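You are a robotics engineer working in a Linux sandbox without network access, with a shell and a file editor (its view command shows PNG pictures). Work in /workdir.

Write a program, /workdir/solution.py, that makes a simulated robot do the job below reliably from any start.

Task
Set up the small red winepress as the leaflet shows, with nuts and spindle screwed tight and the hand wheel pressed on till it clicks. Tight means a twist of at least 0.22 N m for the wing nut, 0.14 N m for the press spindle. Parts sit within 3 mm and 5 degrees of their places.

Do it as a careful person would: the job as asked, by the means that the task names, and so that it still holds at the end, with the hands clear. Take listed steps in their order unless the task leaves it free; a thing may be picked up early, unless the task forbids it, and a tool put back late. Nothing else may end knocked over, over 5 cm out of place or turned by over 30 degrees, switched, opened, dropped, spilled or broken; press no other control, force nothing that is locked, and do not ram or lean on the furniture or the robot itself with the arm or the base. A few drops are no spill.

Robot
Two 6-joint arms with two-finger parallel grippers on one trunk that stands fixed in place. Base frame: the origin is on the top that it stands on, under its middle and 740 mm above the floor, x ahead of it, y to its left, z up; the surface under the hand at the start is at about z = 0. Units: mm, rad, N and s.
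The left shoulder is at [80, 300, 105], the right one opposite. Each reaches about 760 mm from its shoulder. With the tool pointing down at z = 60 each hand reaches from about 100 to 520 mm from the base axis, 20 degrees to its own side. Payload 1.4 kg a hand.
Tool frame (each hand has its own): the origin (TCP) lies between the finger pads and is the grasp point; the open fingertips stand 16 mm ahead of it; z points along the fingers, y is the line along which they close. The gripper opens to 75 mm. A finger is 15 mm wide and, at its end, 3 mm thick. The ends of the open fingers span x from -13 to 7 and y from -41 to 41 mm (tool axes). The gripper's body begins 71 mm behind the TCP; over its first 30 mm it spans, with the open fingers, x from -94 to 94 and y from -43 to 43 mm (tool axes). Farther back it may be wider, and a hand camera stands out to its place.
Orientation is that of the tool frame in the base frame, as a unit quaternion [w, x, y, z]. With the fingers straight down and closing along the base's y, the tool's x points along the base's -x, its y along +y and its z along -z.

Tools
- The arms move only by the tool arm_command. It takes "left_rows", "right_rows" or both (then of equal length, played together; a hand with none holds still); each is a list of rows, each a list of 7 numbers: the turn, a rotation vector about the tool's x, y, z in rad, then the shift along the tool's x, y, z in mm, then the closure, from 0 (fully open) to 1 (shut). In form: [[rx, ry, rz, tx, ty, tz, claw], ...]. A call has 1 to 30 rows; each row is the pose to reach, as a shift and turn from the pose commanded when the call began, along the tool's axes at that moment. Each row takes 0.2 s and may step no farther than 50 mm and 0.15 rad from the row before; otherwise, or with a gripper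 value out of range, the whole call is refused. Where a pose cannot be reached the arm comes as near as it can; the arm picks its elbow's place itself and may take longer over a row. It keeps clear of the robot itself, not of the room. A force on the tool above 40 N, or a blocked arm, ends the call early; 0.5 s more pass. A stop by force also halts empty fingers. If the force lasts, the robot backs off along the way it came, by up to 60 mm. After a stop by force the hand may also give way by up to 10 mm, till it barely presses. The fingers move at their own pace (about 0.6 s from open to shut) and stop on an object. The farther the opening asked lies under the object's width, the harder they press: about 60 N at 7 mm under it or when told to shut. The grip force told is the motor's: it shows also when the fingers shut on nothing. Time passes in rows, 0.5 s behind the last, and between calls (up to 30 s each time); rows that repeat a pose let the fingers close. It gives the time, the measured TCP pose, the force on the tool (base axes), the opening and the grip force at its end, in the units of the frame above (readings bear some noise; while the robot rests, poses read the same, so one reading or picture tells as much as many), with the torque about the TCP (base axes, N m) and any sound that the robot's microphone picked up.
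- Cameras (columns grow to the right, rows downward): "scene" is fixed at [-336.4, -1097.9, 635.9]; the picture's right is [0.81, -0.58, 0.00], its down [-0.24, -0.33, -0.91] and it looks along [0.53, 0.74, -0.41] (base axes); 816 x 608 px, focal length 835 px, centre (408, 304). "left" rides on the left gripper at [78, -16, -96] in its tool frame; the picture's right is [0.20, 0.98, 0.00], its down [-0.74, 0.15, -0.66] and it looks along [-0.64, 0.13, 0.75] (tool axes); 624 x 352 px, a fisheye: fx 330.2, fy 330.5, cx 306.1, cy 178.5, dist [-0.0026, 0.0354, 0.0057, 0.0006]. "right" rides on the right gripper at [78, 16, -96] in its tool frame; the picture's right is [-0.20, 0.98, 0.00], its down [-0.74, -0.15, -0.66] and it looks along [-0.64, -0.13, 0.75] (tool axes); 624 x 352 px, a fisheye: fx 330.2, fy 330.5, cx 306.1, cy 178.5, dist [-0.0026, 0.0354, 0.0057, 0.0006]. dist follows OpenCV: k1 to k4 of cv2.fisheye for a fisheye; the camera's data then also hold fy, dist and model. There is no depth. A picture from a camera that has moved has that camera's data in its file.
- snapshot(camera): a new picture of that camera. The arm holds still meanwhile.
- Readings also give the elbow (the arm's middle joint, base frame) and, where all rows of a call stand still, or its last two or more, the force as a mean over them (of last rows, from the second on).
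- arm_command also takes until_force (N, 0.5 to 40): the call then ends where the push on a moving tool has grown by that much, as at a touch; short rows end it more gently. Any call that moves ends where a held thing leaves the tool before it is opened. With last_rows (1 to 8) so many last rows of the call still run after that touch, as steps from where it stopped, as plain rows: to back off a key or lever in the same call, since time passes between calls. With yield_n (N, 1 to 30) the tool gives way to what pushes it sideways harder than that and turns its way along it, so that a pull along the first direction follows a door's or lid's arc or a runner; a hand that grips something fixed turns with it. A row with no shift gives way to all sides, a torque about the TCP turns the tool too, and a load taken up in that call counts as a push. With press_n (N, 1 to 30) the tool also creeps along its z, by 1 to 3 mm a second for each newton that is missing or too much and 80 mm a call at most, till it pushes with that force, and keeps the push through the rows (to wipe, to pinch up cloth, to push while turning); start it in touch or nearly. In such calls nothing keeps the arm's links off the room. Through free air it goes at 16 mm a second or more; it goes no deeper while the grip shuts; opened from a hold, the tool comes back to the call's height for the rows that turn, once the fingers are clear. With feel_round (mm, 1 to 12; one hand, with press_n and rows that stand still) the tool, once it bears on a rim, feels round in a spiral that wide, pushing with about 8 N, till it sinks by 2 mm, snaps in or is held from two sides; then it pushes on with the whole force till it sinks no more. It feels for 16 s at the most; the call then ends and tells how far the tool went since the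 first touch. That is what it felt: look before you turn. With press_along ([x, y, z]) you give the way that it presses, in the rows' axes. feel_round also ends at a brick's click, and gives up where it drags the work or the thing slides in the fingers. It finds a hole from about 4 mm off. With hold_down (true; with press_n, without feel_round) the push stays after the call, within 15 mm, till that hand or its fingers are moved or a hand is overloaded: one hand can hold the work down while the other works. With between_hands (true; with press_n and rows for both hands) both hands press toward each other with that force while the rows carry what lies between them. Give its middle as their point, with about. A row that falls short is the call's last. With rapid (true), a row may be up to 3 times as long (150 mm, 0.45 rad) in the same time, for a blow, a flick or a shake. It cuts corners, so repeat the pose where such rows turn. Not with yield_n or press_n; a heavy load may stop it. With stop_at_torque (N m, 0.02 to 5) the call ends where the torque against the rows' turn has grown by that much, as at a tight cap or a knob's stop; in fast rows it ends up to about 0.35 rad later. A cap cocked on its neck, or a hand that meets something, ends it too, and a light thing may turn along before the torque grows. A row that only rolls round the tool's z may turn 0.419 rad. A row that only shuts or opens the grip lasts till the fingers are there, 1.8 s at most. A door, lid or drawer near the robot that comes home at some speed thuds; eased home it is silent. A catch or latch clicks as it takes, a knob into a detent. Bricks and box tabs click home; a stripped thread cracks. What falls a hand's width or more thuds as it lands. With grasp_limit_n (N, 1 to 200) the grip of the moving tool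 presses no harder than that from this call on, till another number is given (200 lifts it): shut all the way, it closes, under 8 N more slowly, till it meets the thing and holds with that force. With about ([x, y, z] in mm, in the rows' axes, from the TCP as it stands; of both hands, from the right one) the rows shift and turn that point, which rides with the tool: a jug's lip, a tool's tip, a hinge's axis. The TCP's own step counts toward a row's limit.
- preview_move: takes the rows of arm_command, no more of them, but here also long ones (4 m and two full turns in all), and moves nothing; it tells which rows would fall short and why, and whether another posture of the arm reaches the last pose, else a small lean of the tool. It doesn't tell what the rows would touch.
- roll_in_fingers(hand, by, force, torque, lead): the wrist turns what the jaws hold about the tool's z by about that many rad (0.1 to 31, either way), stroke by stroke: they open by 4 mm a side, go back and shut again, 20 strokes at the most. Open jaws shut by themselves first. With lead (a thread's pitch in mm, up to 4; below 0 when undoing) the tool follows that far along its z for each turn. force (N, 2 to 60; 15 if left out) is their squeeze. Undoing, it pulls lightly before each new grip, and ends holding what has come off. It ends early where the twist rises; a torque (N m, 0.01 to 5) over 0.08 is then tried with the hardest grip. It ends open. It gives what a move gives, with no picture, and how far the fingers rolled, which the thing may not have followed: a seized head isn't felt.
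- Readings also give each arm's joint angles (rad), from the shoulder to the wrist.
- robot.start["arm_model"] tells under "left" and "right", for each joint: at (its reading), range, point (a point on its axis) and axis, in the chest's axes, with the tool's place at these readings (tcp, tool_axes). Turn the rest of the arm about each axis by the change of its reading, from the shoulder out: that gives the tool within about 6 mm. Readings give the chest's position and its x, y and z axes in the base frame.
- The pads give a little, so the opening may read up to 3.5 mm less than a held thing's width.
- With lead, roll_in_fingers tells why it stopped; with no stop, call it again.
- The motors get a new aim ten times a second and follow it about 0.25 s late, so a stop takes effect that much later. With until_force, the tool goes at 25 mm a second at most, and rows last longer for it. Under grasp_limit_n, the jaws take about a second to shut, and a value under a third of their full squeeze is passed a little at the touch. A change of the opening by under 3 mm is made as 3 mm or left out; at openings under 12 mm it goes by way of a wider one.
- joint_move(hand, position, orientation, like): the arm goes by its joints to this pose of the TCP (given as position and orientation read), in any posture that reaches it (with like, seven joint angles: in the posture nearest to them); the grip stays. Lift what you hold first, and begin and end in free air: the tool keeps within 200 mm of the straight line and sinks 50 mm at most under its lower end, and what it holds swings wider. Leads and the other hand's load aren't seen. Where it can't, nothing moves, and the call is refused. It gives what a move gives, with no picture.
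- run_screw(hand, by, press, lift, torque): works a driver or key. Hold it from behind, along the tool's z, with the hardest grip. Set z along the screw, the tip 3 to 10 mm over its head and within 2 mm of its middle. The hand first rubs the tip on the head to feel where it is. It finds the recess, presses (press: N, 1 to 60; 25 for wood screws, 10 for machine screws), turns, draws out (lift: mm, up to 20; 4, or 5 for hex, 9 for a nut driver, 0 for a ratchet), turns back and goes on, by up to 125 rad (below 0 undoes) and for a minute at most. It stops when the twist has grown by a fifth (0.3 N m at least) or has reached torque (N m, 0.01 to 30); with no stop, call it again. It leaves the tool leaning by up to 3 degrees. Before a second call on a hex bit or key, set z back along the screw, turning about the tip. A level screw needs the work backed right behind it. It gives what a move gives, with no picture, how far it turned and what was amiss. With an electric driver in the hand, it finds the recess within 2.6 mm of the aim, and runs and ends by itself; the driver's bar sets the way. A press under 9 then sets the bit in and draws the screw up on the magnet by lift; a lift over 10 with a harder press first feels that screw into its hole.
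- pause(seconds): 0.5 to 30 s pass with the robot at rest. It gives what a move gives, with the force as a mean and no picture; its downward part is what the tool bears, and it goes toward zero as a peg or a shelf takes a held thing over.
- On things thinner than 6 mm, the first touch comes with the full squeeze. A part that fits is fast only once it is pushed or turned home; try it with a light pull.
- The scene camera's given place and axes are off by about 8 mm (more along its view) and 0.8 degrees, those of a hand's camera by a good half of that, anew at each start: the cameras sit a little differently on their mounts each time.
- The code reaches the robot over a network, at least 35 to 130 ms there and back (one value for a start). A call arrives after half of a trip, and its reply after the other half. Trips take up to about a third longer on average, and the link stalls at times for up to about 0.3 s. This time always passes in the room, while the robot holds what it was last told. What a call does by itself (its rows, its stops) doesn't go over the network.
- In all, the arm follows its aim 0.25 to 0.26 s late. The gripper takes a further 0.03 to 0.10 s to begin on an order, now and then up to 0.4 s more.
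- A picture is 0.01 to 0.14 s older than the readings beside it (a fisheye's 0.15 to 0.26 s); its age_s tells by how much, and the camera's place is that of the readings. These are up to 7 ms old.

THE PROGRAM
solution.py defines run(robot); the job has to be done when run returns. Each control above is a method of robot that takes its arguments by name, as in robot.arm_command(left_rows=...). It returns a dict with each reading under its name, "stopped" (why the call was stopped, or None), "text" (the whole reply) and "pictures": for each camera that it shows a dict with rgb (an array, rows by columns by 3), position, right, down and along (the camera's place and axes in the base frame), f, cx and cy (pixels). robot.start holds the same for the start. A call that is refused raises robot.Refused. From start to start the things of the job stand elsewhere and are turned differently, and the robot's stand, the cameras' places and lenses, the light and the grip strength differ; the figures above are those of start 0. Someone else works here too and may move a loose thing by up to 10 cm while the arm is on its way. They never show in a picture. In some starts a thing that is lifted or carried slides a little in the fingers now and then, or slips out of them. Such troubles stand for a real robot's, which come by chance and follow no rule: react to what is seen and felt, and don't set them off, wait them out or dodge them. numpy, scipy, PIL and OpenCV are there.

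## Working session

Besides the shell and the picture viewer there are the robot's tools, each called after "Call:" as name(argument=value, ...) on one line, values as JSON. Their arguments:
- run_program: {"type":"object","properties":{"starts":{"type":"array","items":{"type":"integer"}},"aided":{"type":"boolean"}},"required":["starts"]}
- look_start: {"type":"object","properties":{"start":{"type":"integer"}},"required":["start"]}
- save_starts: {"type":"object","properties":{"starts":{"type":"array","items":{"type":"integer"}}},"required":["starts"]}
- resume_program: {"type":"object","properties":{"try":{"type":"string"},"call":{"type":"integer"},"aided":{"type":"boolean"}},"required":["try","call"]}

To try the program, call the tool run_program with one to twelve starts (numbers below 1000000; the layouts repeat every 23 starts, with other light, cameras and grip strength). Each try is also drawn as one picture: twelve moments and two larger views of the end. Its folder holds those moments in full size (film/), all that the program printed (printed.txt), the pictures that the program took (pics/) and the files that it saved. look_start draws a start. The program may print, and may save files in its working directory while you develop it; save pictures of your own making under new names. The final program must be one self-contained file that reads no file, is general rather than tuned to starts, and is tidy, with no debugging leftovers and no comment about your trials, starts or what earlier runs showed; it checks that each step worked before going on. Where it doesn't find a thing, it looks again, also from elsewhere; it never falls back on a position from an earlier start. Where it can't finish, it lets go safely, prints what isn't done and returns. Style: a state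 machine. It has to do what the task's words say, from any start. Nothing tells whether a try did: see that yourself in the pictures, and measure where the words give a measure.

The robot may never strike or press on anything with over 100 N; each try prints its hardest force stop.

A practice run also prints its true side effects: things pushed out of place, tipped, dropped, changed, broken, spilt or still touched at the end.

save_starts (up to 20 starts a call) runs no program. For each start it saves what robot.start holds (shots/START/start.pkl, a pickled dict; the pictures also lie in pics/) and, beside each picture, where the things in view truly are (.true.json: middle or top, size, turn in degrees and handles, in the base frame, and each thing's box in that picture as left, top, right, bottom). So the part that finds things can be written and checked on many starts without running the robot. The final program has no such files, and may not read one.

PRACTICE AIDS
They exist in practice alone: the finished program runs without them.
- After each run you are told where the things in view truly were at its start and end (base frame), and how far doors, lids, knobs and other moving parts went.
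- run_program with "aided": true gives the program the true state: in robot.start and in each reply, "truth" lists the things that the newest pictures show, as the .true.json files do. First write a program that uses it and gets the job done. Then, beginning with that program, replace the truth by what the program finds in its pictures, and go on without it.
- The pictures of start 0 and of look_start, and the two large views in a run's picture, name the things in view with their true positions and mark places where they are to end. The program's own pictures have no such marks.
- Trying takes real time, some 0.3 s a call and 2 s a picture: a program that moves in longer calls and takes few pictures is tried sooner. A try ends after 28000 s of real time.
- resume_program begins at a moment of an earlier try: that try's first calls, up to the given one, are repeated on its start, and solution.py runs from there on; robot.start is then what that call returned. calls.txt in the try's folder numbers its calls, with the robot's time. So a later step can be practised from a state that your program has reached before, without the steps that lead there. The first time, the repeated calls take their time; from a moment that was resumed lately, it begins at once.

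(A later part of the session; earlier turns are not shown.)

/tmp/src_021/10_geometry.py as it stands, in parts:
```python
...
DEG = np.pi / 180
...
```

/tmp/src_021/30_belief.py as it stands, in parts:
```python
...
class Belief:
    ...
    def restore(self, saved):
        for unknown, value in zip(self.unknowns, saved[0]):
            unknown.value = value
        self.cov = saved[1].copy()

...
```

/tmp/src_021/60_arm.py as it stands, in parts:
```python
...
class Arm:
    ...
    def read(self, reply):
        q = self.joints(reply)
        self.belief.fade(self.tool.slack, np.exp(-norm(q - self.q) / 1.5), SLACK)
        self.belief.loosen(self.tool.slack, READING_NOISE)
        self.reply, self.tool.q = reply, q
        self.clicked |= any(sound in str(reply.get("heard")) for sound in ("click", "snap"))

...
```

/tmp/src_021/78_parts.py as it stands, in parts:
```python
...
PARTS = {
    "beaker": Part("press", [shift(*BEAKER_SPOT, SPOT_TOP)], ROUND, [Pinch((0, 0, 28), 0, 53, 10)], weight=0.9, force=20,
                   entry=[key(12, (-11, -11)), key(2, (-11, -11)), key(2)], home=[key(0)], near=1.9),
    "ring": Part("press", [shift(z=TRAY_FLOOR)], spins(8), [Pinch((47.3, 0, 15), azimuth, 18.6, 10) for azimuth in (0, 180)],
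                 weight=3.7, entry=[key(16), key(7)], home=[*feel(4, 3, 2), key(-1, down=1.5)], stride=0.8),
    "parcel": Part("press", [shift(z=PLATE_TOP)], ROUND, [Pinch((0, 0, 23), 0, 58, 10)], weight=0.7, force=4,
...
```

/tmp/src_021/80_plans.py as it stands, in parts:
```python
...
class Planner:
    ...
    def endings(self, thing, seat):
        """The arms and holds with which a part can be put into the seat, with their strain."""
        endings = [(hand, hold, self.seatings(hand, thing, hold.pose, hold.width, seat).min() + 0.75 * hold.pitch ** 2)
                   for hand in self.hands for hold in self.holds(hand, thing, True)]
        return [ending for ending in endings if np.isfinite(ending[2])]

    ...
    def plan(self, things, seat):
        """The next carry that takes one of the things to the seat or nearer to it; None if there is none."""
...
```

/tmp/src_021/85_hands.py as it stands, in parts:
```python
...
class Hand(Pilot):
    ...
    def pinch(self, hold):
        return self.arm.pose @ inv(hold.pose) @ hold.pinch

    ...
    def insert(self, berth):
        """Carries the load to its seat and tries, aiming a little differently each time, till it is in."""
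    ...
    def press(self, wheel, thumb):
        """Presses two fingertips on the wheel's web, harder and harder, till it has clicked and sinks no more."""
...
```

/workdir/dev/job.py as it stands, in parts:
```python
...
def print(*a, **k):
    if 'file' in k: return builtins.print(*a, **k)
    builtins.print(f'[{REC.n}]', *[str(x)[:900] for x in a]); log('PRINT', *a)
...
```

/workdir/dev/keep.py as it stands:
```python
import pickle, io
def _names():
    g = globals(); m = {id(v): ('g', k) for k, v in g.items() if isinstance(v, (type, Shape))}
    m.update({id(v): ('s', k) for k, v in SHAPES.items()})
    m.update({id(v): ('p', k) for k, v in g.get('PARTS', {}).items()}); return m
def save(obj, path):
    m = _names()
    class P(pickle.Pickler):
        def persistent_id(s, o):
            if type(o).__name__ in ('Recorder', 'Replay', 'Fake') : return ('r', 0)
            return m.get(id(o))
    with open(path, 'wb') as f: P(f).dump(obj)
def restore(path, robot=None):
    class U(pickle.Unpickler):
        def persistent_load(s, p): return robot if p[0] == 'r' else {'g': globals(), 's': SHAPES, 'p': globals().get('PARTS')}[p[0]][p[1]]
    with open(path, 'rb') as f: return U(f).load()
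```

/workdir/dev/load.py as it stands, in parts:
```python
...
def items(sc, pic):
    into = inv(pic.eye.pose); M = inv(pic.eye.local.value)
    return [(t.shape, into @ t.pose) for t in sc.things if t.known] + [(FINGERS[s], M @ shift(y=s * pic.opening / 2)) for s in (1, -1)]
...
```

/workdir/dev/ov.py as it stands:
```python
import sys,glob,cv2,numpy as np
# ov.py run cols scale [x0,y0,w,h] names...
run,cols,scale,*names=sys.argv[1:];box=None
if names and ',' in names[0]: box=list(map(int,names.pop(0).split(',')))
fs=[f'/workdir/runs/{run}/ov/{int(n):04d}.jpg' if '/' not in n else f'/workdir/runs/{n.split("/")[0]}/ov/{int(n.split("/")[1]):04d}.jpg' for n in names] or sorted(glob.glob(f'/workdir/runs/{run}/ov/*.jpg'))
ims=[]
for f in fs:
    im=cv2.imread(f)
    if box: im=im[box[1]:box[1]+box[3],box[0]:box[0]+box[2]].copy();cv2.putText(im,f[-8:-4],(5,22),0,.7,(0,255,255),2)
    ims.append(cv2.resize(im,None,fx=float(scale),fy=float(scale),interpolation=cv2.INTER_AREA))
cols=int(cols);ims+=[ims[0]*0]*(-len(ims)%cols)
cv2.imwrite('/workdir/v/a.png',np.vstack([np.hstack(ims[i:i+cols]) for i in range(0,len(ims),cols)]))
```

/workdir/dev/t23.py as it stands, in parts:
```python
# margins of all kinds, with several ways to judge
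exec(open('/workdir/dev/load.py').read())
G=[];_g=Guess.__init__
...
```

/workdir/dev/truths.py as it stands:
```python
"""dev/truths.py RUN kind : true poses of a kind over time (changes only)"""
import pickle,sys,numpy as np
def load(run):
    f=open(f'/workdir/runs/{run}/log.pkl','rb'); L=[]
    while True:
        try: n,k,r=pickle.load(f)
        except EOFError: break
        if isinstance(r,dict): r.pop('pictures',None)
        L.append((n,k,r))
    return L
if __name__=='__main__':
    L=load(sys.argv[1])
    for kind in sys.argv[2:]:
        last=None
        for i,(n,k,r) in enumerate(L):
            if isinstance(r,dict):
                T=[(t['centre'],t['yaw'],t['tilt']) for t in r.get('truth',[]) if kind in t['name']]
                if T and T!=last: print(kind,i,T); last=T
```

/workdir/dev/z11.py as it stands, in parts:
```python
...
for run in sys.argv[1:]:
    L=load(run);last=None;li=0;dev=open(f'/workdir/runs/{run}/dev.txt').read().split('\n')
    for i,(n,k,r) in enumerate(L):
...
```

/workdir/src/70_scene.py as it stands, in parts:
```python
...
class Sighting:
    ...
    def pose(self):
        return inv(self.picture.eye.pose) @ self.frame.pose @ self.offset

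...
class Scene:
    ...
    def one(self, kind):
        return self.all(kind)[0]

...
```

```bash
cd /workdir; awk -F'[][]' '$2>=345 && $2<=560' runs/021_start15/dev.txt | grep -v "head pan" | awk '/plan yoke/{f=1} f' | cut -c1-170 | head -90
```

```text
[346]  plan yoke right cost 4.5 w 27.8 pitch 45 spot False seat (0.0 0.0 166.3 | 0.0 0.0 90.0)
[346] FETCH yoke t 950 real 1898 cpu 184
[350]  examine yoke sup 0.99 moved (0.1 -0.1 -0.0 | -0.0 -0.0 -0.0) tool (1.8 -0.5 0.7 | -0.1 0.2 0.3)
[352]  examine yoke sup 0.87 moved (0.0 0.0 0.0 | -0.0 -0.0 0.0) tool (-0.2 -0.1 0.3 | -0.0 -0.0 -0.1)
[357]  examine yoke sup 0.95 moved (-0.0 0.3 -0.5 | -0.1 0.7 0.2) tool (1.0 1.8 0.8 | -0.3 0.1 0.2)
[357]   took True right open 27.8 w 27.8 pitch 45 grip 53.0
[357] INSERT yoke t 976 real 1917 cpu 185
[359]  examine yoke sup 1.06 moved (-0.1 -0.5 0.5 | 0.2 -0.3 -0.3) tool (2.6 0.5 0.5 | -0.1 0.4 0.3)
[361]  examine yoke sup 1.03 moved (-0.1 0.3 0.1 | -0.1 0.0 0.2) tool (-0.3 -0.3 -0.2 | 0.1 -0.1 -0.0)
[365]   lined (2.2 0.3 26.5 | 0.0 0.0 0.2) want (0.0 0.0 29.5 | 0.0 0.0 0.0) F [ 2.   1.6 -2.6]
[366]   guided (2.1 0.2 25.0 | -0.6 -0.9 -0.6) want (0.0 0.0 19.7 | 0.0 0.0 -1.0) F [-2.1 -2.4 -4. ] open 27.8
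[366]   try_seat False [0. 0.]
[370]  examine yoke sup 1.06 moved (-0.3 -0.6 -0.9 | -0.0 1.0 -0.3) tool (-1.6 2.0 0.5 | -0.2 -0.2 -0.1)
[374]   lined (0.8 0.5 31.8 | -0.3 -0.3 0.0) want (-0.6 0.5 29.5 | 0.0 0.0 0.0) F [ 1.5  1.1 -2.6]
[375]   guided (2.0 1.6 22.1 | 0.2 -0.9 -0.5) want (-0.6 0.5 19.7 | 0.0 0.0 -1.0) F [ 2.   2.1 -1.9] open 27.8
[376]   guided (1.8 2.4 14.8 | -0.0 -1.4 0.0) want (2.0 1.6 0.0 | 0.0 0.0 0.0) F [ 2.2 -0.8  1. ] open 27.8
[376]   try_seat False [-0.59  0.54]
[380]  examine yoke sup 0.57 moved (-0.4 -2.6 2.4 | -0.5 0.5 -1.5) tool (0.5 -1.6 -0.2 | 0.2 -0.0 0.1)
[384]   lined (1.4 -4.4 27.4 | -0.1 -0.2 -0.3) want (0.1 -1.1 29.5 | 0.0 0.0 0.0) F [ 1.4  3.2 -3. ]
[385]   guided (1.7 -2.1 26.2 | -0.4 -0.9 -1.1) want (0.1 -1.1 19.7 | 0.0 0.0 -1.0) F [ 1.6  0.3 -2.1] open 27.8
[385]   try_seat False [ 0.1  -1.13]
[389]  examine yoke sup 0.59 moved (-0.8 1.2 2.0 | -0.7 -0.5 0.5) tool (0.7 -0.7 0.4 | 0.1 0.1 0.0)
[393]   lined (1.1 -2.2 27.5 | -0.2 0.2 -0.4) want (0.8 1.1 29.5 | 0.0 0.0 0.0) F [ 3.1  2.6 -2. ]
[394]   guided (0.7 0.3 25.2 | -0.3 -0.7 -1.0) want (0.8 1.1 19.7 | 0.0 0.0 -1.0) F [ 2.4  0.7 -2.7] open 27.8
[394]   try_seat False [0.84 1.1 ]
[398]  examine yoke sup 0.76 moved (-0.7 0.7 0.3 | 0.3 -0.0 0.3) tool (-1.0 1.8 0.7 | -0.2 -0.1 -0.2)
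[402]   lined (-0.0 -0.9 28.1 | -0.0 -0.1 -0.0) want (-1.6 -0.3 29.5 | 0.0 0.0 0.0) F [ -1.2  -0.9 -10.2]
[403]   guided (-0.2 2.5 27.0 | -0.2 -1.1 -0.5) want (-1.6 -0.3 19.7 | 0.0 0.0 -1.0) F [ 0.4  0.2 -3.5] open 27.8
[403]   try_seat False [-1.58 -0.28]
[407]  examine yoke sup 0.47 moved (0.2 -1.2 -1.2 | -0.2 0.2 -0.7) tool (-0.1 0.2 0.0 | -0.0 0.0 -0.0)
[410]   lined (1.4 -0.9 28.7 | 0.1 0.2 -0.2) want (1.5 -1.0 29.5 | 0.0 0.0 0.0) F [ 3.7  4.2 -2.1]
[411]   guided (0.8 1.1 27.8 | -0.3 -0.7 -0.8) want (1.5 -1.0 19.7 | 0.0 0.0 -1.0) F [ 0.1  0.4 -3.2] open 27.8
[411]   try_seat False [ 1.51 -0.96]
[415]  examine yoke sup 0.81 moved (-1.0 2.4 0.2 | 0.9 0.4 1.2) tool (0.2 -0.9 0.2 | 0.1 0.0 0.2)
[416]   lined (-0.3 2.2 28.5 | 0.1 0.2 0.0) want (-0.5 1.9 29.5 | 0.0 0.0 0.0) F [ 2.   2.3 -3.9]
[417]   guided (-1.1 2.9 25.8 | -0.7 -0.8 -0.2) want (-0.5 1.9 19.7 | 0.0 0.0 -1.0) F [ 1.1  2.5 -3.6] open 27.8
[417]   try_seat False [-0.51  1.89]
[421]  examine yoke sup 0.63 moved (0.3 -0.7 -0.4 | -0.3 0.1 -0.3) tool (-0.6 0.7 -0.1 | -0.1 -0.1 -0.1)
[425]   lined (-0.9 -0.7 28.6 | 0.2 0.1 0.2) want (-1.0 -1.9 29.5 | 0.0 0.0 0.0) F [ 0.8  2.2 -4.4]
[426]   guided (-0.9 1.2 26.1 | 0.1 -0.8 -0.4) want (-1.0 -1.9 19.7 | 0.0 0.0 -1.0) F [-1.  -1.2 -4.4] open 27.8
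[426]   try_seat False [-0.98 -1.88]
[430]  examine yoke sup 0.68 moved (-0.3 0.2 0.3 | 0.0 -0.0 0.1) tool (0.3 -1.6 -0.9 | 0.2 -0.0 0.1)
[434]   lined (-0.5 0.5 29.2 | 0.1 0.5 -0.1) want (2.1 0.8 29.5 | 0.0 0.0 0.0) F [ 3.2  2.3 -2.2]
[435]   guided (-0.5 1.2 26.7 | -0.3 -0.5 -0.6) want (2.1 0.8 19.7 | 0.0 0.0 -1.0) F [ 2.5  0.1 -0.4] open 27.8
[435]   try_seat False [2.13 0.78]
[439]  examine yoke sup 0.76 moved (0.1 -0.0 -0.2 | 0.0 0.1 0.0) tool (-0.3 0.9 0.8 | -0.2 -0.0 -0.0)
[443]   lined (-0.4 1.4 30.3 | 0.1 -0.3 0.1) want (-2.2 0.9 29.5 | 0.0 0.0 0.0) F [ 2.5  3.8 -3.4]
[444]   guided (-0.8 2.2 27.3 | -0.4 -1.1 -0.4) want (-2.2 0.9 19.7 | 0.0 0.0 -1.0) F [ 0.8  0.  -4.2] open 27.7
[444]   try_seat False [-2.22  0.92]
[447] PRINT INSERT: the yoke doesn't go into its seat
[447] RECOVER yoke t 1291 real 2597 cpu 204
[448] SET_DOWN yoke t 1293 real 2603 cpu 205
[448] PRINT SET_DOWN: there is no place to lay the yoke down
[448] RECOVER yoke t 1293 real 2603 cpu 205
[450]   let go
[451] CHECK yoke t 1300 real 2613 cpu 205
[452]  examine yoke sup 0.41 moved (0.0 0.0 0.0 | 0.0 0.0 -0.0) tool (0.6 0.1 0.6 | -0.1 0.1 0.1)
[454]  examine yoke sup 1.03 moved (-2.5 -0.3 -58.5 | 2.9 2.8 2.5) tool (-0.5 0.4 0.3 | -0.1 -0.1 -0.1)
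[454]   sits (0.0 -0.0 0.0 | 0.0 -0.0 0.0) ([351.0, 241.0, 187.0], -91.0, 8)
[454] ADVANCE yoke t 1307 real 2620 cpu 206
[454] CHOOSE yoke t 1307 real 2620 cpu 206
[454]  plan nut right cost 3.4 w 37.6 pitch 100 spot False seat (0.0 -90.0 180.3 | 0.0 0.0 0.0)
[454] FETCH nut t 1307 real 2621 cpu 208
[457]  examine nut sup 0.90 moved (-0.7 -0.0 -0.3 | 0.0 0.2 -0.0) tool (-0.7 1.0 -0.5 | 0.0 -0.1 -0.3)
[459]  examine nut sup 0.98 moved (-0.1 0.0 0.0 | 0.0 0.1 -0.0) tool (-0.5 0.5 -0.5 | 0.0 -0.1 -0.1)
[467]  examine nut sup 1.19 moved (0.0 1.1 0.6 | 0.4 -0.0 -0.0) tool (0.2 -0.5 0.7 | 0.0 0.1 0.0)
[467]   took True right open 36.8 w 37.6 pitch 100 grip 52.9
[467] INSERT nut t 1341 real 2646 cpu 209
[469]  examine nut sup 0.44 moved (-0.0 -0.0 0.0 | -0.0 -0.0 0.0) tool (-2.9 1.2 1.1 | -0.2 -0.5 0.1)
[471]  examine nut sup 0.46 moved (-0.3 -1.0 1.3 | -0.4 0.2 0.0) tool (-0.6 -0.2 0.3 | 0.0 -0.1 -0.0)
[472] PRINT INSERT: the right arm is held back
[472] RECOVER nut t 1358 real 2677 cpu 212
[473] INSERT nut t 1360 real 2679 cpu 212
[475]  examine nut sup 0.39 moved (-0.0 -0.0 0.0 | 0.0 0.0 -0.0) tool (0.2 -0.7 0.2 | 0.1 0.0 -0.1)
[477]  examine nut sup 0.41 moved (-0.0 -0.0 0.0 | 0.0 -0.0 0.0) tool (-0.5 0.0 0.1 | 0.0 -0.1 0.0)
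[478] PRINT INSERT: the right arm is held back
[478] RECOVER nut t 1373 real 2706 cpu 215
[479] SET_DOWN nut t 1375 real 2708 cpu 215
[482]  examine nut sup 1.12 moved (0.4 1.4 -1.7 | 0.4 -0.3 -0.1) tool (0.2 -0.5 0.4 | 0.1 -0.0 -0.2)
[484]   guided (1.4 0.3 1.3 | 0.1 -0.3 -0.2) want (0.0 0.0 -1.0 | 0.0 0.0 0.0) F [ 0.4 -0.3  0.6] open 36.8
[486]   let go
[488] SEARCH nut t 1397 real 2730 cpu 216
[497]  locate nut False [248.07  38.64   7.25] z axis [ 0.68 -0.51 -0.53] ([250.0, 41.0, 7.0], 54.0, 121)
[554]  locate nut True [247.22  38.17   7.25] z axis [ 0.67 -0.52 -0.53] ([250.0, 41.0, 7.0], 54.0, 121)
[554] CHOOSE nut t 1543 real 2834 cpu 222
[554]  plan nut left cost 3.4 w 37.6 pitch 90 spot False seat (0.0 -90.0 180.3 | 0.0 0.0 0.0)
[554] FETCH nut t 1543 real 2835 cpu 223
[557]  examine nut sup 0.83 moved (0.0 0.0 -0.2 | 0.0 0.9 -0.0) tool (-1.0 -0.3 -0.5 | 0.1 -0.1 -0.2)
[559]  examine nut sup 0.97 moved (-0.0 0.0 0.0 | 0.0 0.5 0.0) tool (-0.3 -0.1 0.5 | -0.0 -0.0 -0.0)
```

```bash
cd /workdir; python3 - <<'E'
import sys; sys.path.insert(0,'/workdir/dev')
from truths import *
L=load('021_start15');last=None
for i,(n,k,r) in enumerate(L):
    if 356<=i<=480 and isinstance(r,dict):
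        T=[(*t['centre'],t['yaw'],t['tilt']) for t in r.get('truth',[]) if 'yoke' in t['name']]
        if T!=last or 444<=i<=455: print(i,n[:4],r['right_position'],r['right_opening'],r['right_force'],T,r.get('heard') or '')
        last=T
E
python3 dev/ov.py 021_start15 3 0.6 361 380 389 439 452 454
```

```text
356 arm_ [212.5, -46.3, 39.7] 27.8 [0.5, 0.3, -5.0] [(192.0, 17.0, 21.0, -70.0, 1)] 
358 arm_ [345.8, 155.7, 224.9] 27.8 [2.2, -1.7, -1.9] [(353.0, 221.0, 196.0, -91.0, 4)] 
360 arm_ [343.4, 171.3, 235.3] 27.8 [2.5, 1.9, -2.3] [(350.0, 240.0, 211.0, -90.0, 1)] 
362 arm_ [346.6, 171.4, 233.4] 27.8 [0.0, 0.9, -3.9] [(351.0, 241.0, 210.0, -90.0, 1)] 
363 arm_ [347.5, 173.7, 224.0] 27.8 [2.1, 2.9, -1.3] [(352.0, 243.0, 199.0, -90.0, 0)] 
364 arm_ [344.9, 171.6, 228.1] 27.8 [-1.7, -2.8, -6.1] [(349.0, 241.0, 204.0, -90.0, 0)] 
365 arm_ [346.9, 174.2, 223.4] 27.8 [2.0, 1.6, -2.6] [(352.0, 243.0, 199.0, -90.0, 0)] 
366 arm_ [345.3, 174.2, 220.7] 27.8 [-2.1, -2.4, -4.0] [(353.0, 244.0, 199.0, -91.0, 1)] 
367 arm_ [345.0, 172.9, 224.7] 27.8 [-2.2, -2.7, -6.4] [(352.0, 242.0, 202.0, -91.0, 1)] 
368 arm_ [345.7, 174.0, 223.1] 27.8 [-1.9, -2.1, -5.2] [(353.0, 243.0, 200.0, -91.0, 1)] 
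369 arm_ [347.5, 173.6, 224.0] 27.8 [-1.7, -1.7, -5.5] [(352.0, 243.0, 200.0, -90.0, 1)] 
371 arm_ [346.6, 169.5, 228.5] 27.8 [2.2, 1.9, -2.6] [(353.0, 238.0, 205.0, -90.0, 1)] 
372 arm_ [347.3, 170.2, 219.7] 27.8 [-2.6, -1.0, -8.1] [(353.0, 239.0, 194.0, -90.0, 3)] 
373 arm_ [348.6, 171.5, 225.7] 27.8 [-0.5, 1.2, -4.6] [(354.0, 240.0, 196.0, -90.0, 5)] 
374 arm_ [348.7, 171.1, 227.2] 27.8 [1.5, 1.1, -2.6] [(354.0, 240.0, 196.0, -90.0, 6)] 
375 arm_ [346.3, 172.2, 216.3] 27.8 [2.0, 2.1, -1.9] [(354.0, 241.0, 185.0, -90.0, 7)] 
376 arm_ [346.4, 172.0, 208.9] 27.8 [2.2, -0.8, 1.0] [(354.0, 241.0, 182.0, -90.0, 5)] 
377 arm_ [347.7, 170.5, 211.7] 27.8 [1.9, 1.4, -1.8] [(353.0, 240.0, 182.0, -90.0, 5)] 
378 arm_ [348.3, 170.4, 219.1] 27.8 [-1.0, -1.1, -5.7] [(354.0, 240.0, 190.0, -90.0, 5)] 
379 arm_ [349.0, 173.1, 221.6] 27.8 [-0.9, -1.1, -5.1] [(355.0, 241.0, 191.0, -90.0, 7)] 
381 arm_ [349.8, 172.8, 220.4] 27.8 [1.4, 2.0, -4.1] [(354.0, 241.0, 187.0, -89.0, 8)] 
382 arm_ [350.1, 173.2, 220.5] 27.8 [1.5, 1.3, -6.0] [(355.0, 241.0, 187.0, -88.0, 8)] 
384 arm_ [349.9, 172.9, 220.4] 27.8 [1.4, 3.2, -3.0] [(354.0, 241.0, 187.0, -88.0, 8)] 
385 arm_ [346.4, 172.6, 218.2] 27.8 [1.6, 0.3, -2.1] [(353.0, 241.0, 186.0, -89.0, 8)] 
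394 arm_ [344.4, 172.9, 217.3] 27.8 [2.4, 0.7, -2.7] [(352.0, 241.0, 186.0, -90.0, 7)] 
395 arm_ [344.5, 172.9, 219.1] 27.8 [-0.4, -0.8, -8.2] [(352.0, 241.0, 187.0, -90.0, 8)] 
397 arm_ [350.0, 172.4, 220.5] 27.8 [1.0, 1.7, -5.3] [(354.0, 241.0, 187.0, -89.0, 8)] 
399 arm_ [348.3, 173.2, 220.3] 27.8 [3.0, 2.6, -2.9] [(353.0, 241.0, 186.0, -89.0, 8)] 
403 arm_ [345.7, 171.6, 217.0] 27.8 [0.4, 0.2, -3.5] [(352.0, 241.0, 185.0, -90.0, 7)] 
404 arm_ [345.0, 172.2, 218.7] 27.8 [0.7, 1.7, -4.8] [(352.0, 241.0, 186.0, -90.0, 8)] 
406 arm_ [350.1, 172.1, 219.5] 27.8 [-1.8, -1.6, -9.7] [(353.0, 241.0, 186.0, -89.0, 8)] 
410 arm_ [348.9, 173.5, 221.1] 27.8 [3.7, 4.2, -2.1] [(353.0, 241.0, 187.0, -89.0, 8)] 
411 arm_ [346.3, 172.1, 218.0] 27.8 [0.1, 0.4, -3.2] [(352.0, 241.0, 186.0, -90.0, 8)] 
413 arm_ [346.0, 172.4, 219.4] 27.8 [-0.8, -0.4, -7.7] [(353.0, 241.0, 186.0, -90.0, 8)] 
414 arm_ [348.6, 172.0, 219.6] 27.8 [-1.2, -1.3, -9.3] [(353.0, 241.0, 186.0, -89.0, 8)] 
416 arm_ [345.7, 172.6, 220.3] 27.8 [2.0, 2.3, -3.9] [(352.0, 241.0, 186.0, -90.0, 8)] 
417 arm_ [344.3, 171.9, 216.9] 27.8 [1.1, 2.5, -3.6] [(352.0, 241.0, 185.0, -90.0, 7)] 
419 arm_ [344.7, 172.3, 219.1] 27.8 [-3.2, -3.2, -9.7] [(352.0, 241.0, 187.0, -90.0, 8)] 
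420 arm_ [348.8, 171.4, 219.5] 27.8 [-1.3, -1.3, -7.1] [(353.0, 241.0, 187.0, -89.0, 8)] 
424 arm_ [349.2, 171.7, 220.9] 27.8 [2.6, 3.6, -3.5] [(353.0, 241.0, 186.0, -89.0, 8)] 
426 arm_ [346.0, 171.1, 217.2] 27.8 [-1.0, -1.2, -4.4] [(352.0, 241.0, 185.0, -90.0, 7)] 
427 arm_ [345.7, 171.7, 219.3] 27.8 [2.1, 4.2, -3.6] [(352.0, 241.0, 186.0, -90.0, 7)] 
428 arm_ [345.8, 171.9, 219.4] 27.8 [-1.8, -2.3, -7.9] [(352.0, 241.0, 186.0, -90.0, 8)] 
429 arm_ [346.7, 172.9, 219.5] 27.8 [-1.7, -2.2, -8.1] [(353.0, 241.0, 186.0, -89.0, 8)] 
431 arm_ [345.7, 173.0, 220.4] 27.8 [0.6, 0.2, -5.3] [(352.0, 241.0, 186.0, -90.0, 8)] 
435 arm_ [344.1, 172.5, 216.9] 27.8 [2.5, 0.1, -0.4] [(352.0, 241.0, 185.0, -90.0, 7)] 
436 arm_ [344.0, 171.8, 223.3] 27.8 [2.1, 2.2, -3.7] [(352.0, 241.0, 190.0, -90.0, 7)] 
437 arm_ [344.3, 172.1, 224.6] 27.8 [-0.9, -2.2, -7.5] [(352.0, 241.0, 192.0, -90.0, 8)] 
440 arm_ [347.0, 171.9, 223.2] 27.8 [1.8, 3.8, -2.0] [(353.0, 241.0, 189.0, -89.0, 8)] 
441 arm_ [346.6, 171.9, 221.7] 27.8 [-0.9, 0.3, -7.2] [(353.0, 241.0, 188.0, -90.0, 8)] 
442 arm_ [346.3, 172.0, 221.4] 27.7 [-2.0, -2.5, -8.9] [(352.0, 241.0, 188.0, -90.0, 8)] 
443 arm_ [346.7, 172.0, 221.8] 27.7 [2.5, 3.8, -3.4] [(353.0, 241.0, 187.0, -90.0, 8)] 
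444 arm_ [344.6, 171.8, 217.7] 27.7 [0.8, 0.0, -4.2] [(352.0, 241.0, 185.0, -90.0, 7)] 
445 arm_ [344.4, 171.6, 218.5] 27.7 [-1.1, -0.5, -6.2] [(352.0, 241.0, 185.0, -90.0, 7)] 
446 arm_ [345.4, 171.9, 219.8] 27.7 [-0.8, -2.4, -6.8] [(352.0, 241.0, 187.0, -90.0, 8)] 
447 arm_ [348.4, 172.1, 220.5] 27.7 [-1.8, -2.4, -8.9] [(353.0, 241.0, 187.0, -89.0, 8)] 
448 arm_ [345.9, 173.1, 211.2] 27.7 [4.4, 7.1, -14.2] [(351.0, 241.0, 187.0, -90.0, 8)] 
449 arm_ [346.6, 175.9, 251.4] 27.7 [-0.9, -2.2, 1.4] [(351.0, 241.0, 187.0, -90.0, 8)] 
450 arm_ [342.4, 170.6, 219.8] 36.6 [0.3, 0.6, -1.1] [(351.0, 241.0, 187.0, -90.0, 8)] 
451 arm_ [341.8, 103.6, 269.6] 36.6 [-1.4, -0.6, -1.1] [(351.0, 241.0, 187.0, -91.0, 8)] Traceback (most recent call last):
  File "<stdin>", line 7, in <module>
KeyError: 'right_position'
```

View /workdir/v/a.png

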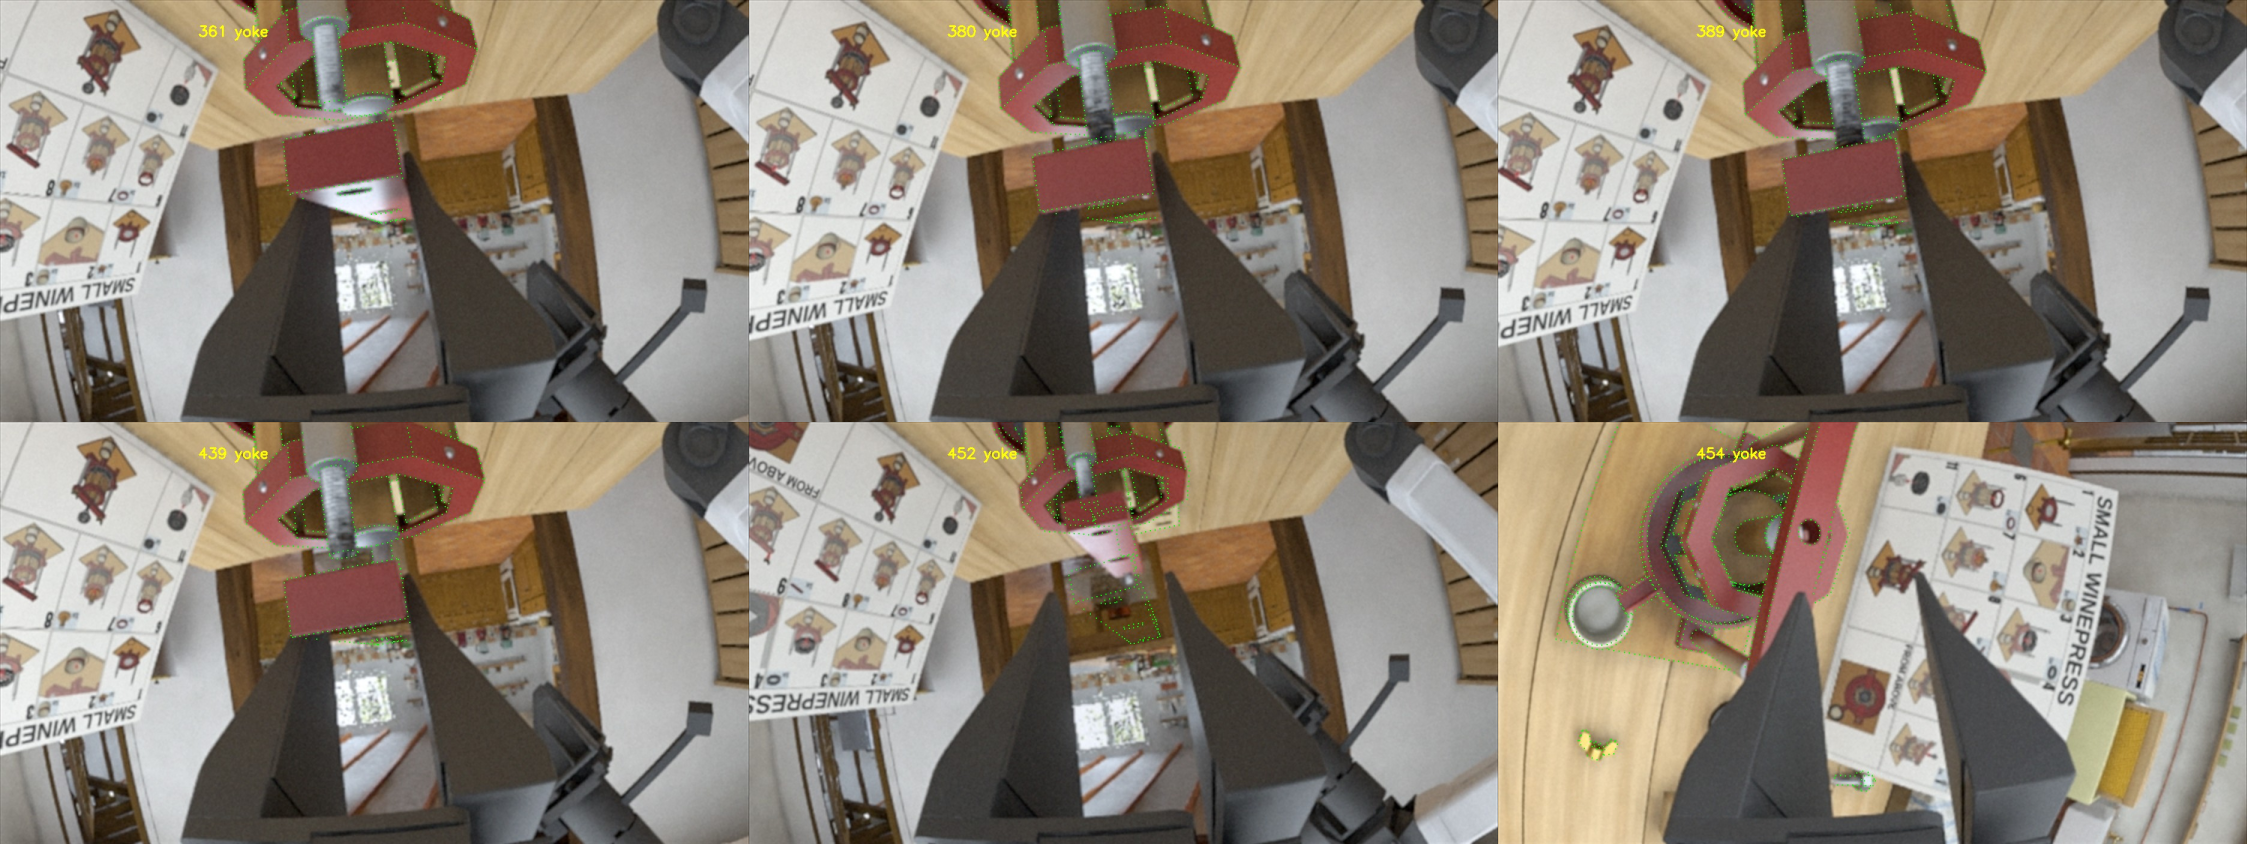

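```bash
cd /workdir; export OMP_NUM_THREADS=1 OPENBLAS_NUM_THREADS=1; python3 dev/truths.py 021_start15 yoke | tail -8; cat > dev/z15.py <<'E'
exec(open('/workdir/dev/load.py').read())
# pinch point used for the yoke, from truth at the lift
for run in sys.argv[1:]:
    dev=open(f'/workdir/runs/{run}/dev.txt').read().split('\n')
    at=[int(l[1:l.index(']')]) for l in dev if 'INSERT yoke' in l]
    pl=[l for l in dev if 'plan yoke' in l]
    print(run,[' '.join(l.split()[3:12]) for l in pl])
E
python3 dev/z15.py 018_start{0,1,13,21,3,7,9} 021_start{2,4,8,10,12,15,16,17}
```

```text
yoke 442 [([352.0, 241.0, 188.0], -90.0, 8)]
yoke 443 [([353.0, 241.0, 187.0], -90.0, 8)]
yoke 444 [([352.0, 241.0, 185.0], -90.0, 7)]
yoke 446 [([352.0, 241.0, 187.0], -90.0, 8)]
yoke 447 [([353.0, 241.0, 187.0], -89.0, 8)]
yoke 448 [([351.0, 241.0, 187.0], -90.0, 8)]
yoke 451 [([351.0, 241.0, 187.0], -91.0, 8)]
yoke 569 [([353.0, 240.0, 173.0], -90.0, 0)]
018_start0 ['right cost 2.7 w 27.8 pitch 30 spot False']
018_start1 ['left cost 4.3 w 27.8 pitch -35 spot False']
018_start13 ['left cost 5.5 w 27.8 pitch 40 spot False']
018_start21 ['right cost 3.0 w 27.8 pitch 30 spot False', 'left cost 3.0 w 27.8 pitch 40 spot False']
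018_start3 ['right cost 2.3 w 27.8 pitch 25 spot False']
018_start7 ['left cost 3.0 w 27.8 pitch 40 spot False', 'right cost 3.0 w 27.8 pitch -30 spot False']
018_start9 ['right cost 2.5 w 27.8 pitch 30 spot False']
021_start2 ['left cost 6.6 w 27.8 pitch 40 spot False']
021_start4 ['right cost 2.5 w 27.8 pitch 30 spot False']
021_start8 ['right cost 2.8 w 27.8 pitch 30 spot False']
021_start10 ['left cost 2.8 w 27.8 pitch 40 spot False']
021_start12 ['left cost 3.0 w 27.8 pitch 45 spot False']
021_start15 ['left cost 0.4 w 27.8 pitch 5 spot True', 'right cost 4.5 w 27.8 pitch 45 spot False']
021_start16 ['right cost 2.5 w 27.8 pitch 30 spot False']
021_start17 ['right cost 2.6 w 27.8 pitch 30 spot False']
```

```bash
cd /workdir; export OMP_NUM_THREADS=1 OPENBLAS_NUM_THREADS=1; cat > dev/z16.py <<'E'
exec(open('/workdir/dev/load.py').read())
for run in sys.argv[1:]:
    dev=open(f'/workdir/runs/{run}/dev.txt').read().split('\n')
    at=[int(l[1:l.index(']')]) for l in dev if 'plan yoke' in l][0]
    job,state,_,_=restore(f'/workdir/runs/{run}/ck/{at:04d}.pkl',None)
    y=job.scene.one('yoke');job.scene.searching=False
    E=job.planner.endings(y,PARTS['yoke'].seats[0]);best={}
    for h,hold,s in E:
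        k=(h.arm.hand[0],int(abs(hold.pinch[0,3])))
        if s<best.get(k,(99,))[0]: best[k]=(round(s,1),round(hold.pitch/DEG))
    p=job.planner.plan([y],PARTS['yoke'].seats[0])
    print(run,job.scene.press.pose[:2,3].round(),{k:(float(v[0]),v[1]) for k,v in sorted(best.items())},'plan',p.hand.arm.hand,p.hold.pinch[0,3],round(p.cost,1),p.spot is not None,flush=True)
E
timeout 550 python3 dev/z16.py 021_start{2,4,8,10,12,15,16,17} 019_start14 019_start6
```

```text
021_start2 [355. 238.] {('l', 70): (2.6, -35), ('r', 0): (2.0, 65), ('r', 35): (1.3, 55), ('r', 70): (1.2, 55)} plan left 70.0 6.6 False
021_start4 [ 302. -119.] {('l', 0): (1.5, 40), ('l', 35): (0.9, 35), ('l', 70): (1.0, 40), ('r', 0): (1.6, -35), ('r', 35): (1.0, 30), ('r', 70): (0.9, 35)} plan right 35.0 2.5 False
021_start8 [ 353. -113.] {('l', 0): (1.7, 45), ('l', 35): (1.0, 40), ('l', 70): (1.1, 45), ('r', 0): (1.6, -40), ('r', 35): (1.3, -25), ('r', 70): (1.1, 35)} plan right 35.0 2.8 False
021_start10 [ 356. -111.] {('l', 0): (1.6, 45), ('l', 35): (1.0, 45), ('l', 70): (1.0, 40), ('r', 0): (1.7, -40), ('r', 35): (1.7, 35), ('r', 70): (1.2, 35)} plan left -35.0 2.8 False
021_start12 [ 351. -103.] {('l', 0): (1.6, 40), ('l', 35): (0.9, 35), ('l', 70): (1.0, 40), ('r', 0): (1.7, -40), ('r', 35): (1.6, -25), ('r', 70): (1.2, 35)} plan left -35.0 3.0 False
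021_start15 [356. 236.] {('r', 0): (1.9, 60), ('r', 35): (1.2, 55), ('r', 70): (1.2, 50)} plan left 0.0 0.4 True
021_start16 [ 300. -109.] {('l', 0): (1.5, 40), ('l', 35): (0.9, 40), ('l', 70): (1.0, 40), ('r', 0): (1.6, -30), ('r', 35): (1.0, 30), ('r', 70): (0.9, 35)} plan right 35.0 2.5 False
021_start17 [ 348. -118.] {('l', 0): (1.7, 50), ('l', 35): (1.0, 45), ('l', 70): (1.1, 45), ('r', 0): (1.7, -30), ('r', 35): (1.2, 30), ('r', 70): (1.0, 35)} plan right 35.0 2.6 False
019_start14 [350. 243.] {('l', 70): (2.7, -35), ('r', 0): (2.0, 65), ('r', 35): (1.3, 55), ('r', 70): (1.2, 55)} plan left -70.0 4.7 False
019_start6 [ 352. -163.] {('l', 0): (1.8, 50), ('l', 35): (1.0, 45), ('l', 70): (1.1, 45), ('r', 0): (2.1, -40), ('r', 35): (1.5, -30), ('r', 70): (1.2, 35)} plan left -35.0 3.1 False
```

```bash
cd /workdir; awk -F'[][]' '$2>=222 && $2<=345' runs/021_start4/dev.txt | grep -v "head pan" | grep -E "plan|took|guided|PRINT|sits|examine" | cut -c1-150 | tail -52
```

```text
[226]   guided (-0.3 -0.9 7.4 | -0.8 0.1 -0.1) want (0.0 0.0 16.0 | 0.0 0.0 0.0) F [-0.8  0.7 -1.3] open 10.9
[227]   guided (-0.9 -0.6 -0.6 | -0.3 0.2 -0.2) want (-0.3 -0.9 3.0 | 0.0 0.0 0.0) F [ 0.  -0.2 -0.4] open 10.9
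[231]  examine stave sup 0.93 moved (0.1 -0.3 -0.2 | -0.6 0.3 -0.1) tool (-0.7 -0.5 -0.9 | 0.1 -0.2 0.0)
[231]   sits (-0.0 -0.0 0.0 | -0.0 -0.0 -0.0) ([269.0, -143.0, 101.0], -135.0, 0)
[231]  plan stave right cost 5.4 w 26 pitch 50 spot False seat (0.0 47.4 0.0 | 0.0 0.0 90.0)
[235]  examine stave sup 0.87 moved (-11.3 0.7 0.8 | -0.0 5.3 -0.2) tool (0.6 -1.1 1.6 | -0.0 -0.2 -0.0)
[237]  examine stave sup 0.94 moved (6.6 -0.5 0.1 | -0.0 -4.1 -1.8) tool (0.0 -0.1 -0.3 | 0.1 0.1 0.0)
[242]  examine stave sup 0.87 moved (-5.2 0.8 -0.6 | 0.3 3.2 -1.3) tool (-0.2 2.0 1.6 | -0.4 -0.0 -0.3)
[242]   took True right open 25.4 w 26 pitch 50 grip 57.3
[244]  examine stave sup 1.00 moved (0.2 -2.2 -2.2 | -1.5 -0.2 -0.1) tool (0.9 0.2 -0.3 | 0.1 0.1 0.2)
[246]  examine stave sup 1.08 moved (0.0 -0.1 0.0 | -0.1 -0.0 -0.1) tool (-0.1 -0.0 -0.1 | 0.0 0.0 -0.1)
[250]   guided (0.0 -0.4 19.4 | 0.2 0.1 -0.2) want (0.0 0.0 16.0 | 0.0 0.0 0.0) F [-0.2 -0.6  3.1] open 25.0
[254]  examine stave sup 1.00 moved (-0.1 0.2 0.0 | 0.1 0.0 -0.1) tool (-0.5 0.2 0.0 | -0.0 -0.1 -0.1)
[257]   guided (-1.3 -0.1 19.3 | -0.1 0.3 -0.1) want (-1.2 1.1 16.0 | 0.0 0.0 0.0) F [ 0.2 -0.4  4.8] open 25.0
[261]  examine stave sup 0.98 moved (-0.1 0.2 0.0 | 0.2 0.0 -0.1) tool (0.1 0.2 0.7 | -0.1 -0.0 0.0)
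[262]   guided (1.8 -2.4 19.3 | 0.1 -0.0 -0.4) want (0.2 -2.3 16.0 | 0.0 0.0 0.0) F [0.6 0.2 3.8] open 25.0
[266]  examine stave sup 1.06 moved (-0.0 0.1 -0.0 | 0.1 0.0 -0.0) tool (-0.4 0.3 0.3 | -0.1 -0.0 -0.0)
[269]   guided (2.8 1.4 18.8 | -0.0 -0.2 -0.4) want (1.7 2.2 16.0 | 0.0 0.0 0.0) F [-0.3 -0.6  3.2] open 25.0
[270]   guided (1.0 2.7 18.6 | 1.0 1.3 -1.0) want (2.8 1.4 3.0 | 0.0 0.0 0.0) F [-0.8 -2.7  8.5] open 25.0
[274]  examine stave sup 1.10 moved (-0.0 0.5 0.1 | 0.3 0.0 -0.1) tool (0.5 -0.3 -0.4 | 0.1 0.1 -0.0)
[278]   guided (-3.3 0.1 19.1 | 0.6 0.0 -0.1) want (-3.2 -0.6 16.0 | 0.0 0.0 0.0) F [0.1 0.4 3.2] open 25.0
[282]  examine stave sup 1.13 moved (-0.0 0.0 -0.0 | -0.0 0.0 0.0) tool (-0.6 0.6 0.6 | -0.2 -0.1 -0.1)
[284]   guided (3.6 -2.3 19.3 | 0.2 -0.1 -0.5) want (3.0 -1.9 16.0 | 0.0 0.0 0.0) F [-0.3 -0.8  2.1] open 25.0
[288]  examine stave sup 1.13 moved (1.1 -0.0 0.0 | -0.1 -0.0 0.1) tool (0.9 -0.9 -0.6 | 0.2 0.1 0.1)
[289]   guided (-1.0 2.2 19.1 | -0.1 0.0 -0.4) want (-1.0 3.8 16.0 | 0.0 0.0 0.0) F [-1.  -0.2  2. ] open 25.0
[293]  examine stave sup 1.14 moved (-0.1 0.1 0.0 | 0.1 0.1 -0.0) tool (0.1 0.2 0.1 | -0.0 0.0 0.0)
[294]   guided (-0.7 -4.1 18.8 | 0.2 -0.2 -0.2) want (-2.0 -3.8 16.0 | 0.0 0.0 0.0) F [ 0.6 -1.4  3.8] open 25.0
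[295]   guided (-4.2 -3.2 18.7 | 0.8 1.6 -0.9) want (-0.7 -4.1 3.0 | 0.0 0.0 0.0) F [-0.2 -1.8  7.4] open 25.0
[299]  examine stave sup 1.04 moved (-0.1 0.1 0.2 | 0.1 0.0 0.0) tool (-0.9 0.8 0.8 | -0.2 -0.1 -0.1)
[302]   guided (4.6 2.8 19.9 | 0.7 0.0 0.1) want (4.3 1.6 16.0 | 0.0 0.0 0.0) F [0.  0.2 4.2] open 25.0
[306]  examine stave sup 1.12 moved (0.5 0.1 0.1 | 0.1 -0.7 -0.0) tool (0.8 -0.8 -0.7 | 0.2 0.1 0.1)
[309]   guided (-4.1 1.5 19.5 | 0.2 0.0 -0.3) want (-4.4 1.8 16.0 | 0.0 0.0 0.0) F [ 0.1 -1.   3.7] open 25.0
[312] PRINT INSERT: the stave doesn't go into its seat
[315]  examine stave sup 1.14 moved (-0.1 -0.0 0.0 | -0.0 -0.1 -0.0) tool (-0.3 0.8 1.0 | -0.2 -0.1 0.0)
[317]  examine stave sup 1.11 moved (0.0 -0.0 0.0 | 0.0 0.0 -0.0) tool (-0.4 -0.2 -0.2 | 0.1 -0.0 -0.1)
[318]   guided (2.7 -0.0 12.6 | -0.1 -0.7 -0.2) want (0.0 0.0 16.0 | 0.0 0.0 0.0) F [-0.1 -0.4  0.1] open 25.0
[319]   guided (3.6 1.5 0.0 | 0.2 -0.5 -0.1) want (2.7 -0.0 3.0 | 0.0 0.0 0.0) F [ 0.7 -0.6  0.2] open 25.0
[323]  examine stave sup 0.81 moved (3.2 0.5 -1.0 | 0.3 -1.6 -0.3) tool (1.1 0.2 -0.3 | 0.0 0.1 0.3)
[323]   sits (0.0 0.0 -0.0 | 0.0 -0.0 -0.0) ([304.0, -158.0, 101.0], -89.0, 1)
[323]  plan stave left cost 1.7 w 12 pitch 30 spot False seat (47.4 0.0 0.0 | 0.0 0.0 0.0)
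[327]  examine stave sup 1.09 moved (-0.1 -0.0 0.0 | -0.0 -0.0 -0.2) tool (0.2 0.2 -0.1 | 0.0 0.1 -0.1)
[329]  examine stave sup 0.93 moved (0.0 -0.0 -0.0 | -0.2 0.1 -0.0) tool (0.5 -0.7 0.3 | 0.2 0.2 0.0)
[334]  examine stave sup 1.13 moved (-0.5 -0.4 0.1 | -0.5 0.2 0.0) tool (-0.4 0.2 0.0 | -0.1 -0.1 0.0)
[334]   took True left open 10.9 w 12 pitch 30 grip 56.9
[336]  examine stave sup 1.06 moved (0.2 0.3 -0.2 | 0.3 -0.1 -0.1) tool (-1.1 -0.9 0.2 | 0.1 -0.1 0.2)
[338]  examine stave sup 1.06 moved (0.1 0.0 -0.1 | 0.1 -0.0 -0.0) tool (0.8 0.5 0.8 | 0.0 0.2 -0.0)
[340]   guided (-0.0 -1.3 6.2 | -0.8 -0.5 -0.0) want (0.0 0.0 16.0 | 0.0 0.0 0.0) F [ 0.5 -1.6 -1.1] open 10.9
[341]   guided (0.1 -1.0 -1.1 | -0.4 -0.3 -0.3) want (-0.0 -1.3 3.0 | 0.0 0.0 0.0) F [ 0.6 -0.8 -0.4] open 10.9
[345]  examine stave sup 0.87 moved (0.3 -1.0 1.1 | -0.8 -0.3 -0.4) tool (-1.2 0.1 -0.9 | -0.1 -0.2 0.0)
[345]   sits (-0.0 0.0 -0.0 | 0.0 -0.0 -0.0) ([255.0, -109.0, 101.0], -180.0, 0)
[345]  plan stave left cost 2.6 w 12 pitch 30 spot False seat (-0.0 -47.4 0.0 | -0.0 -0.0 -90.0)
```

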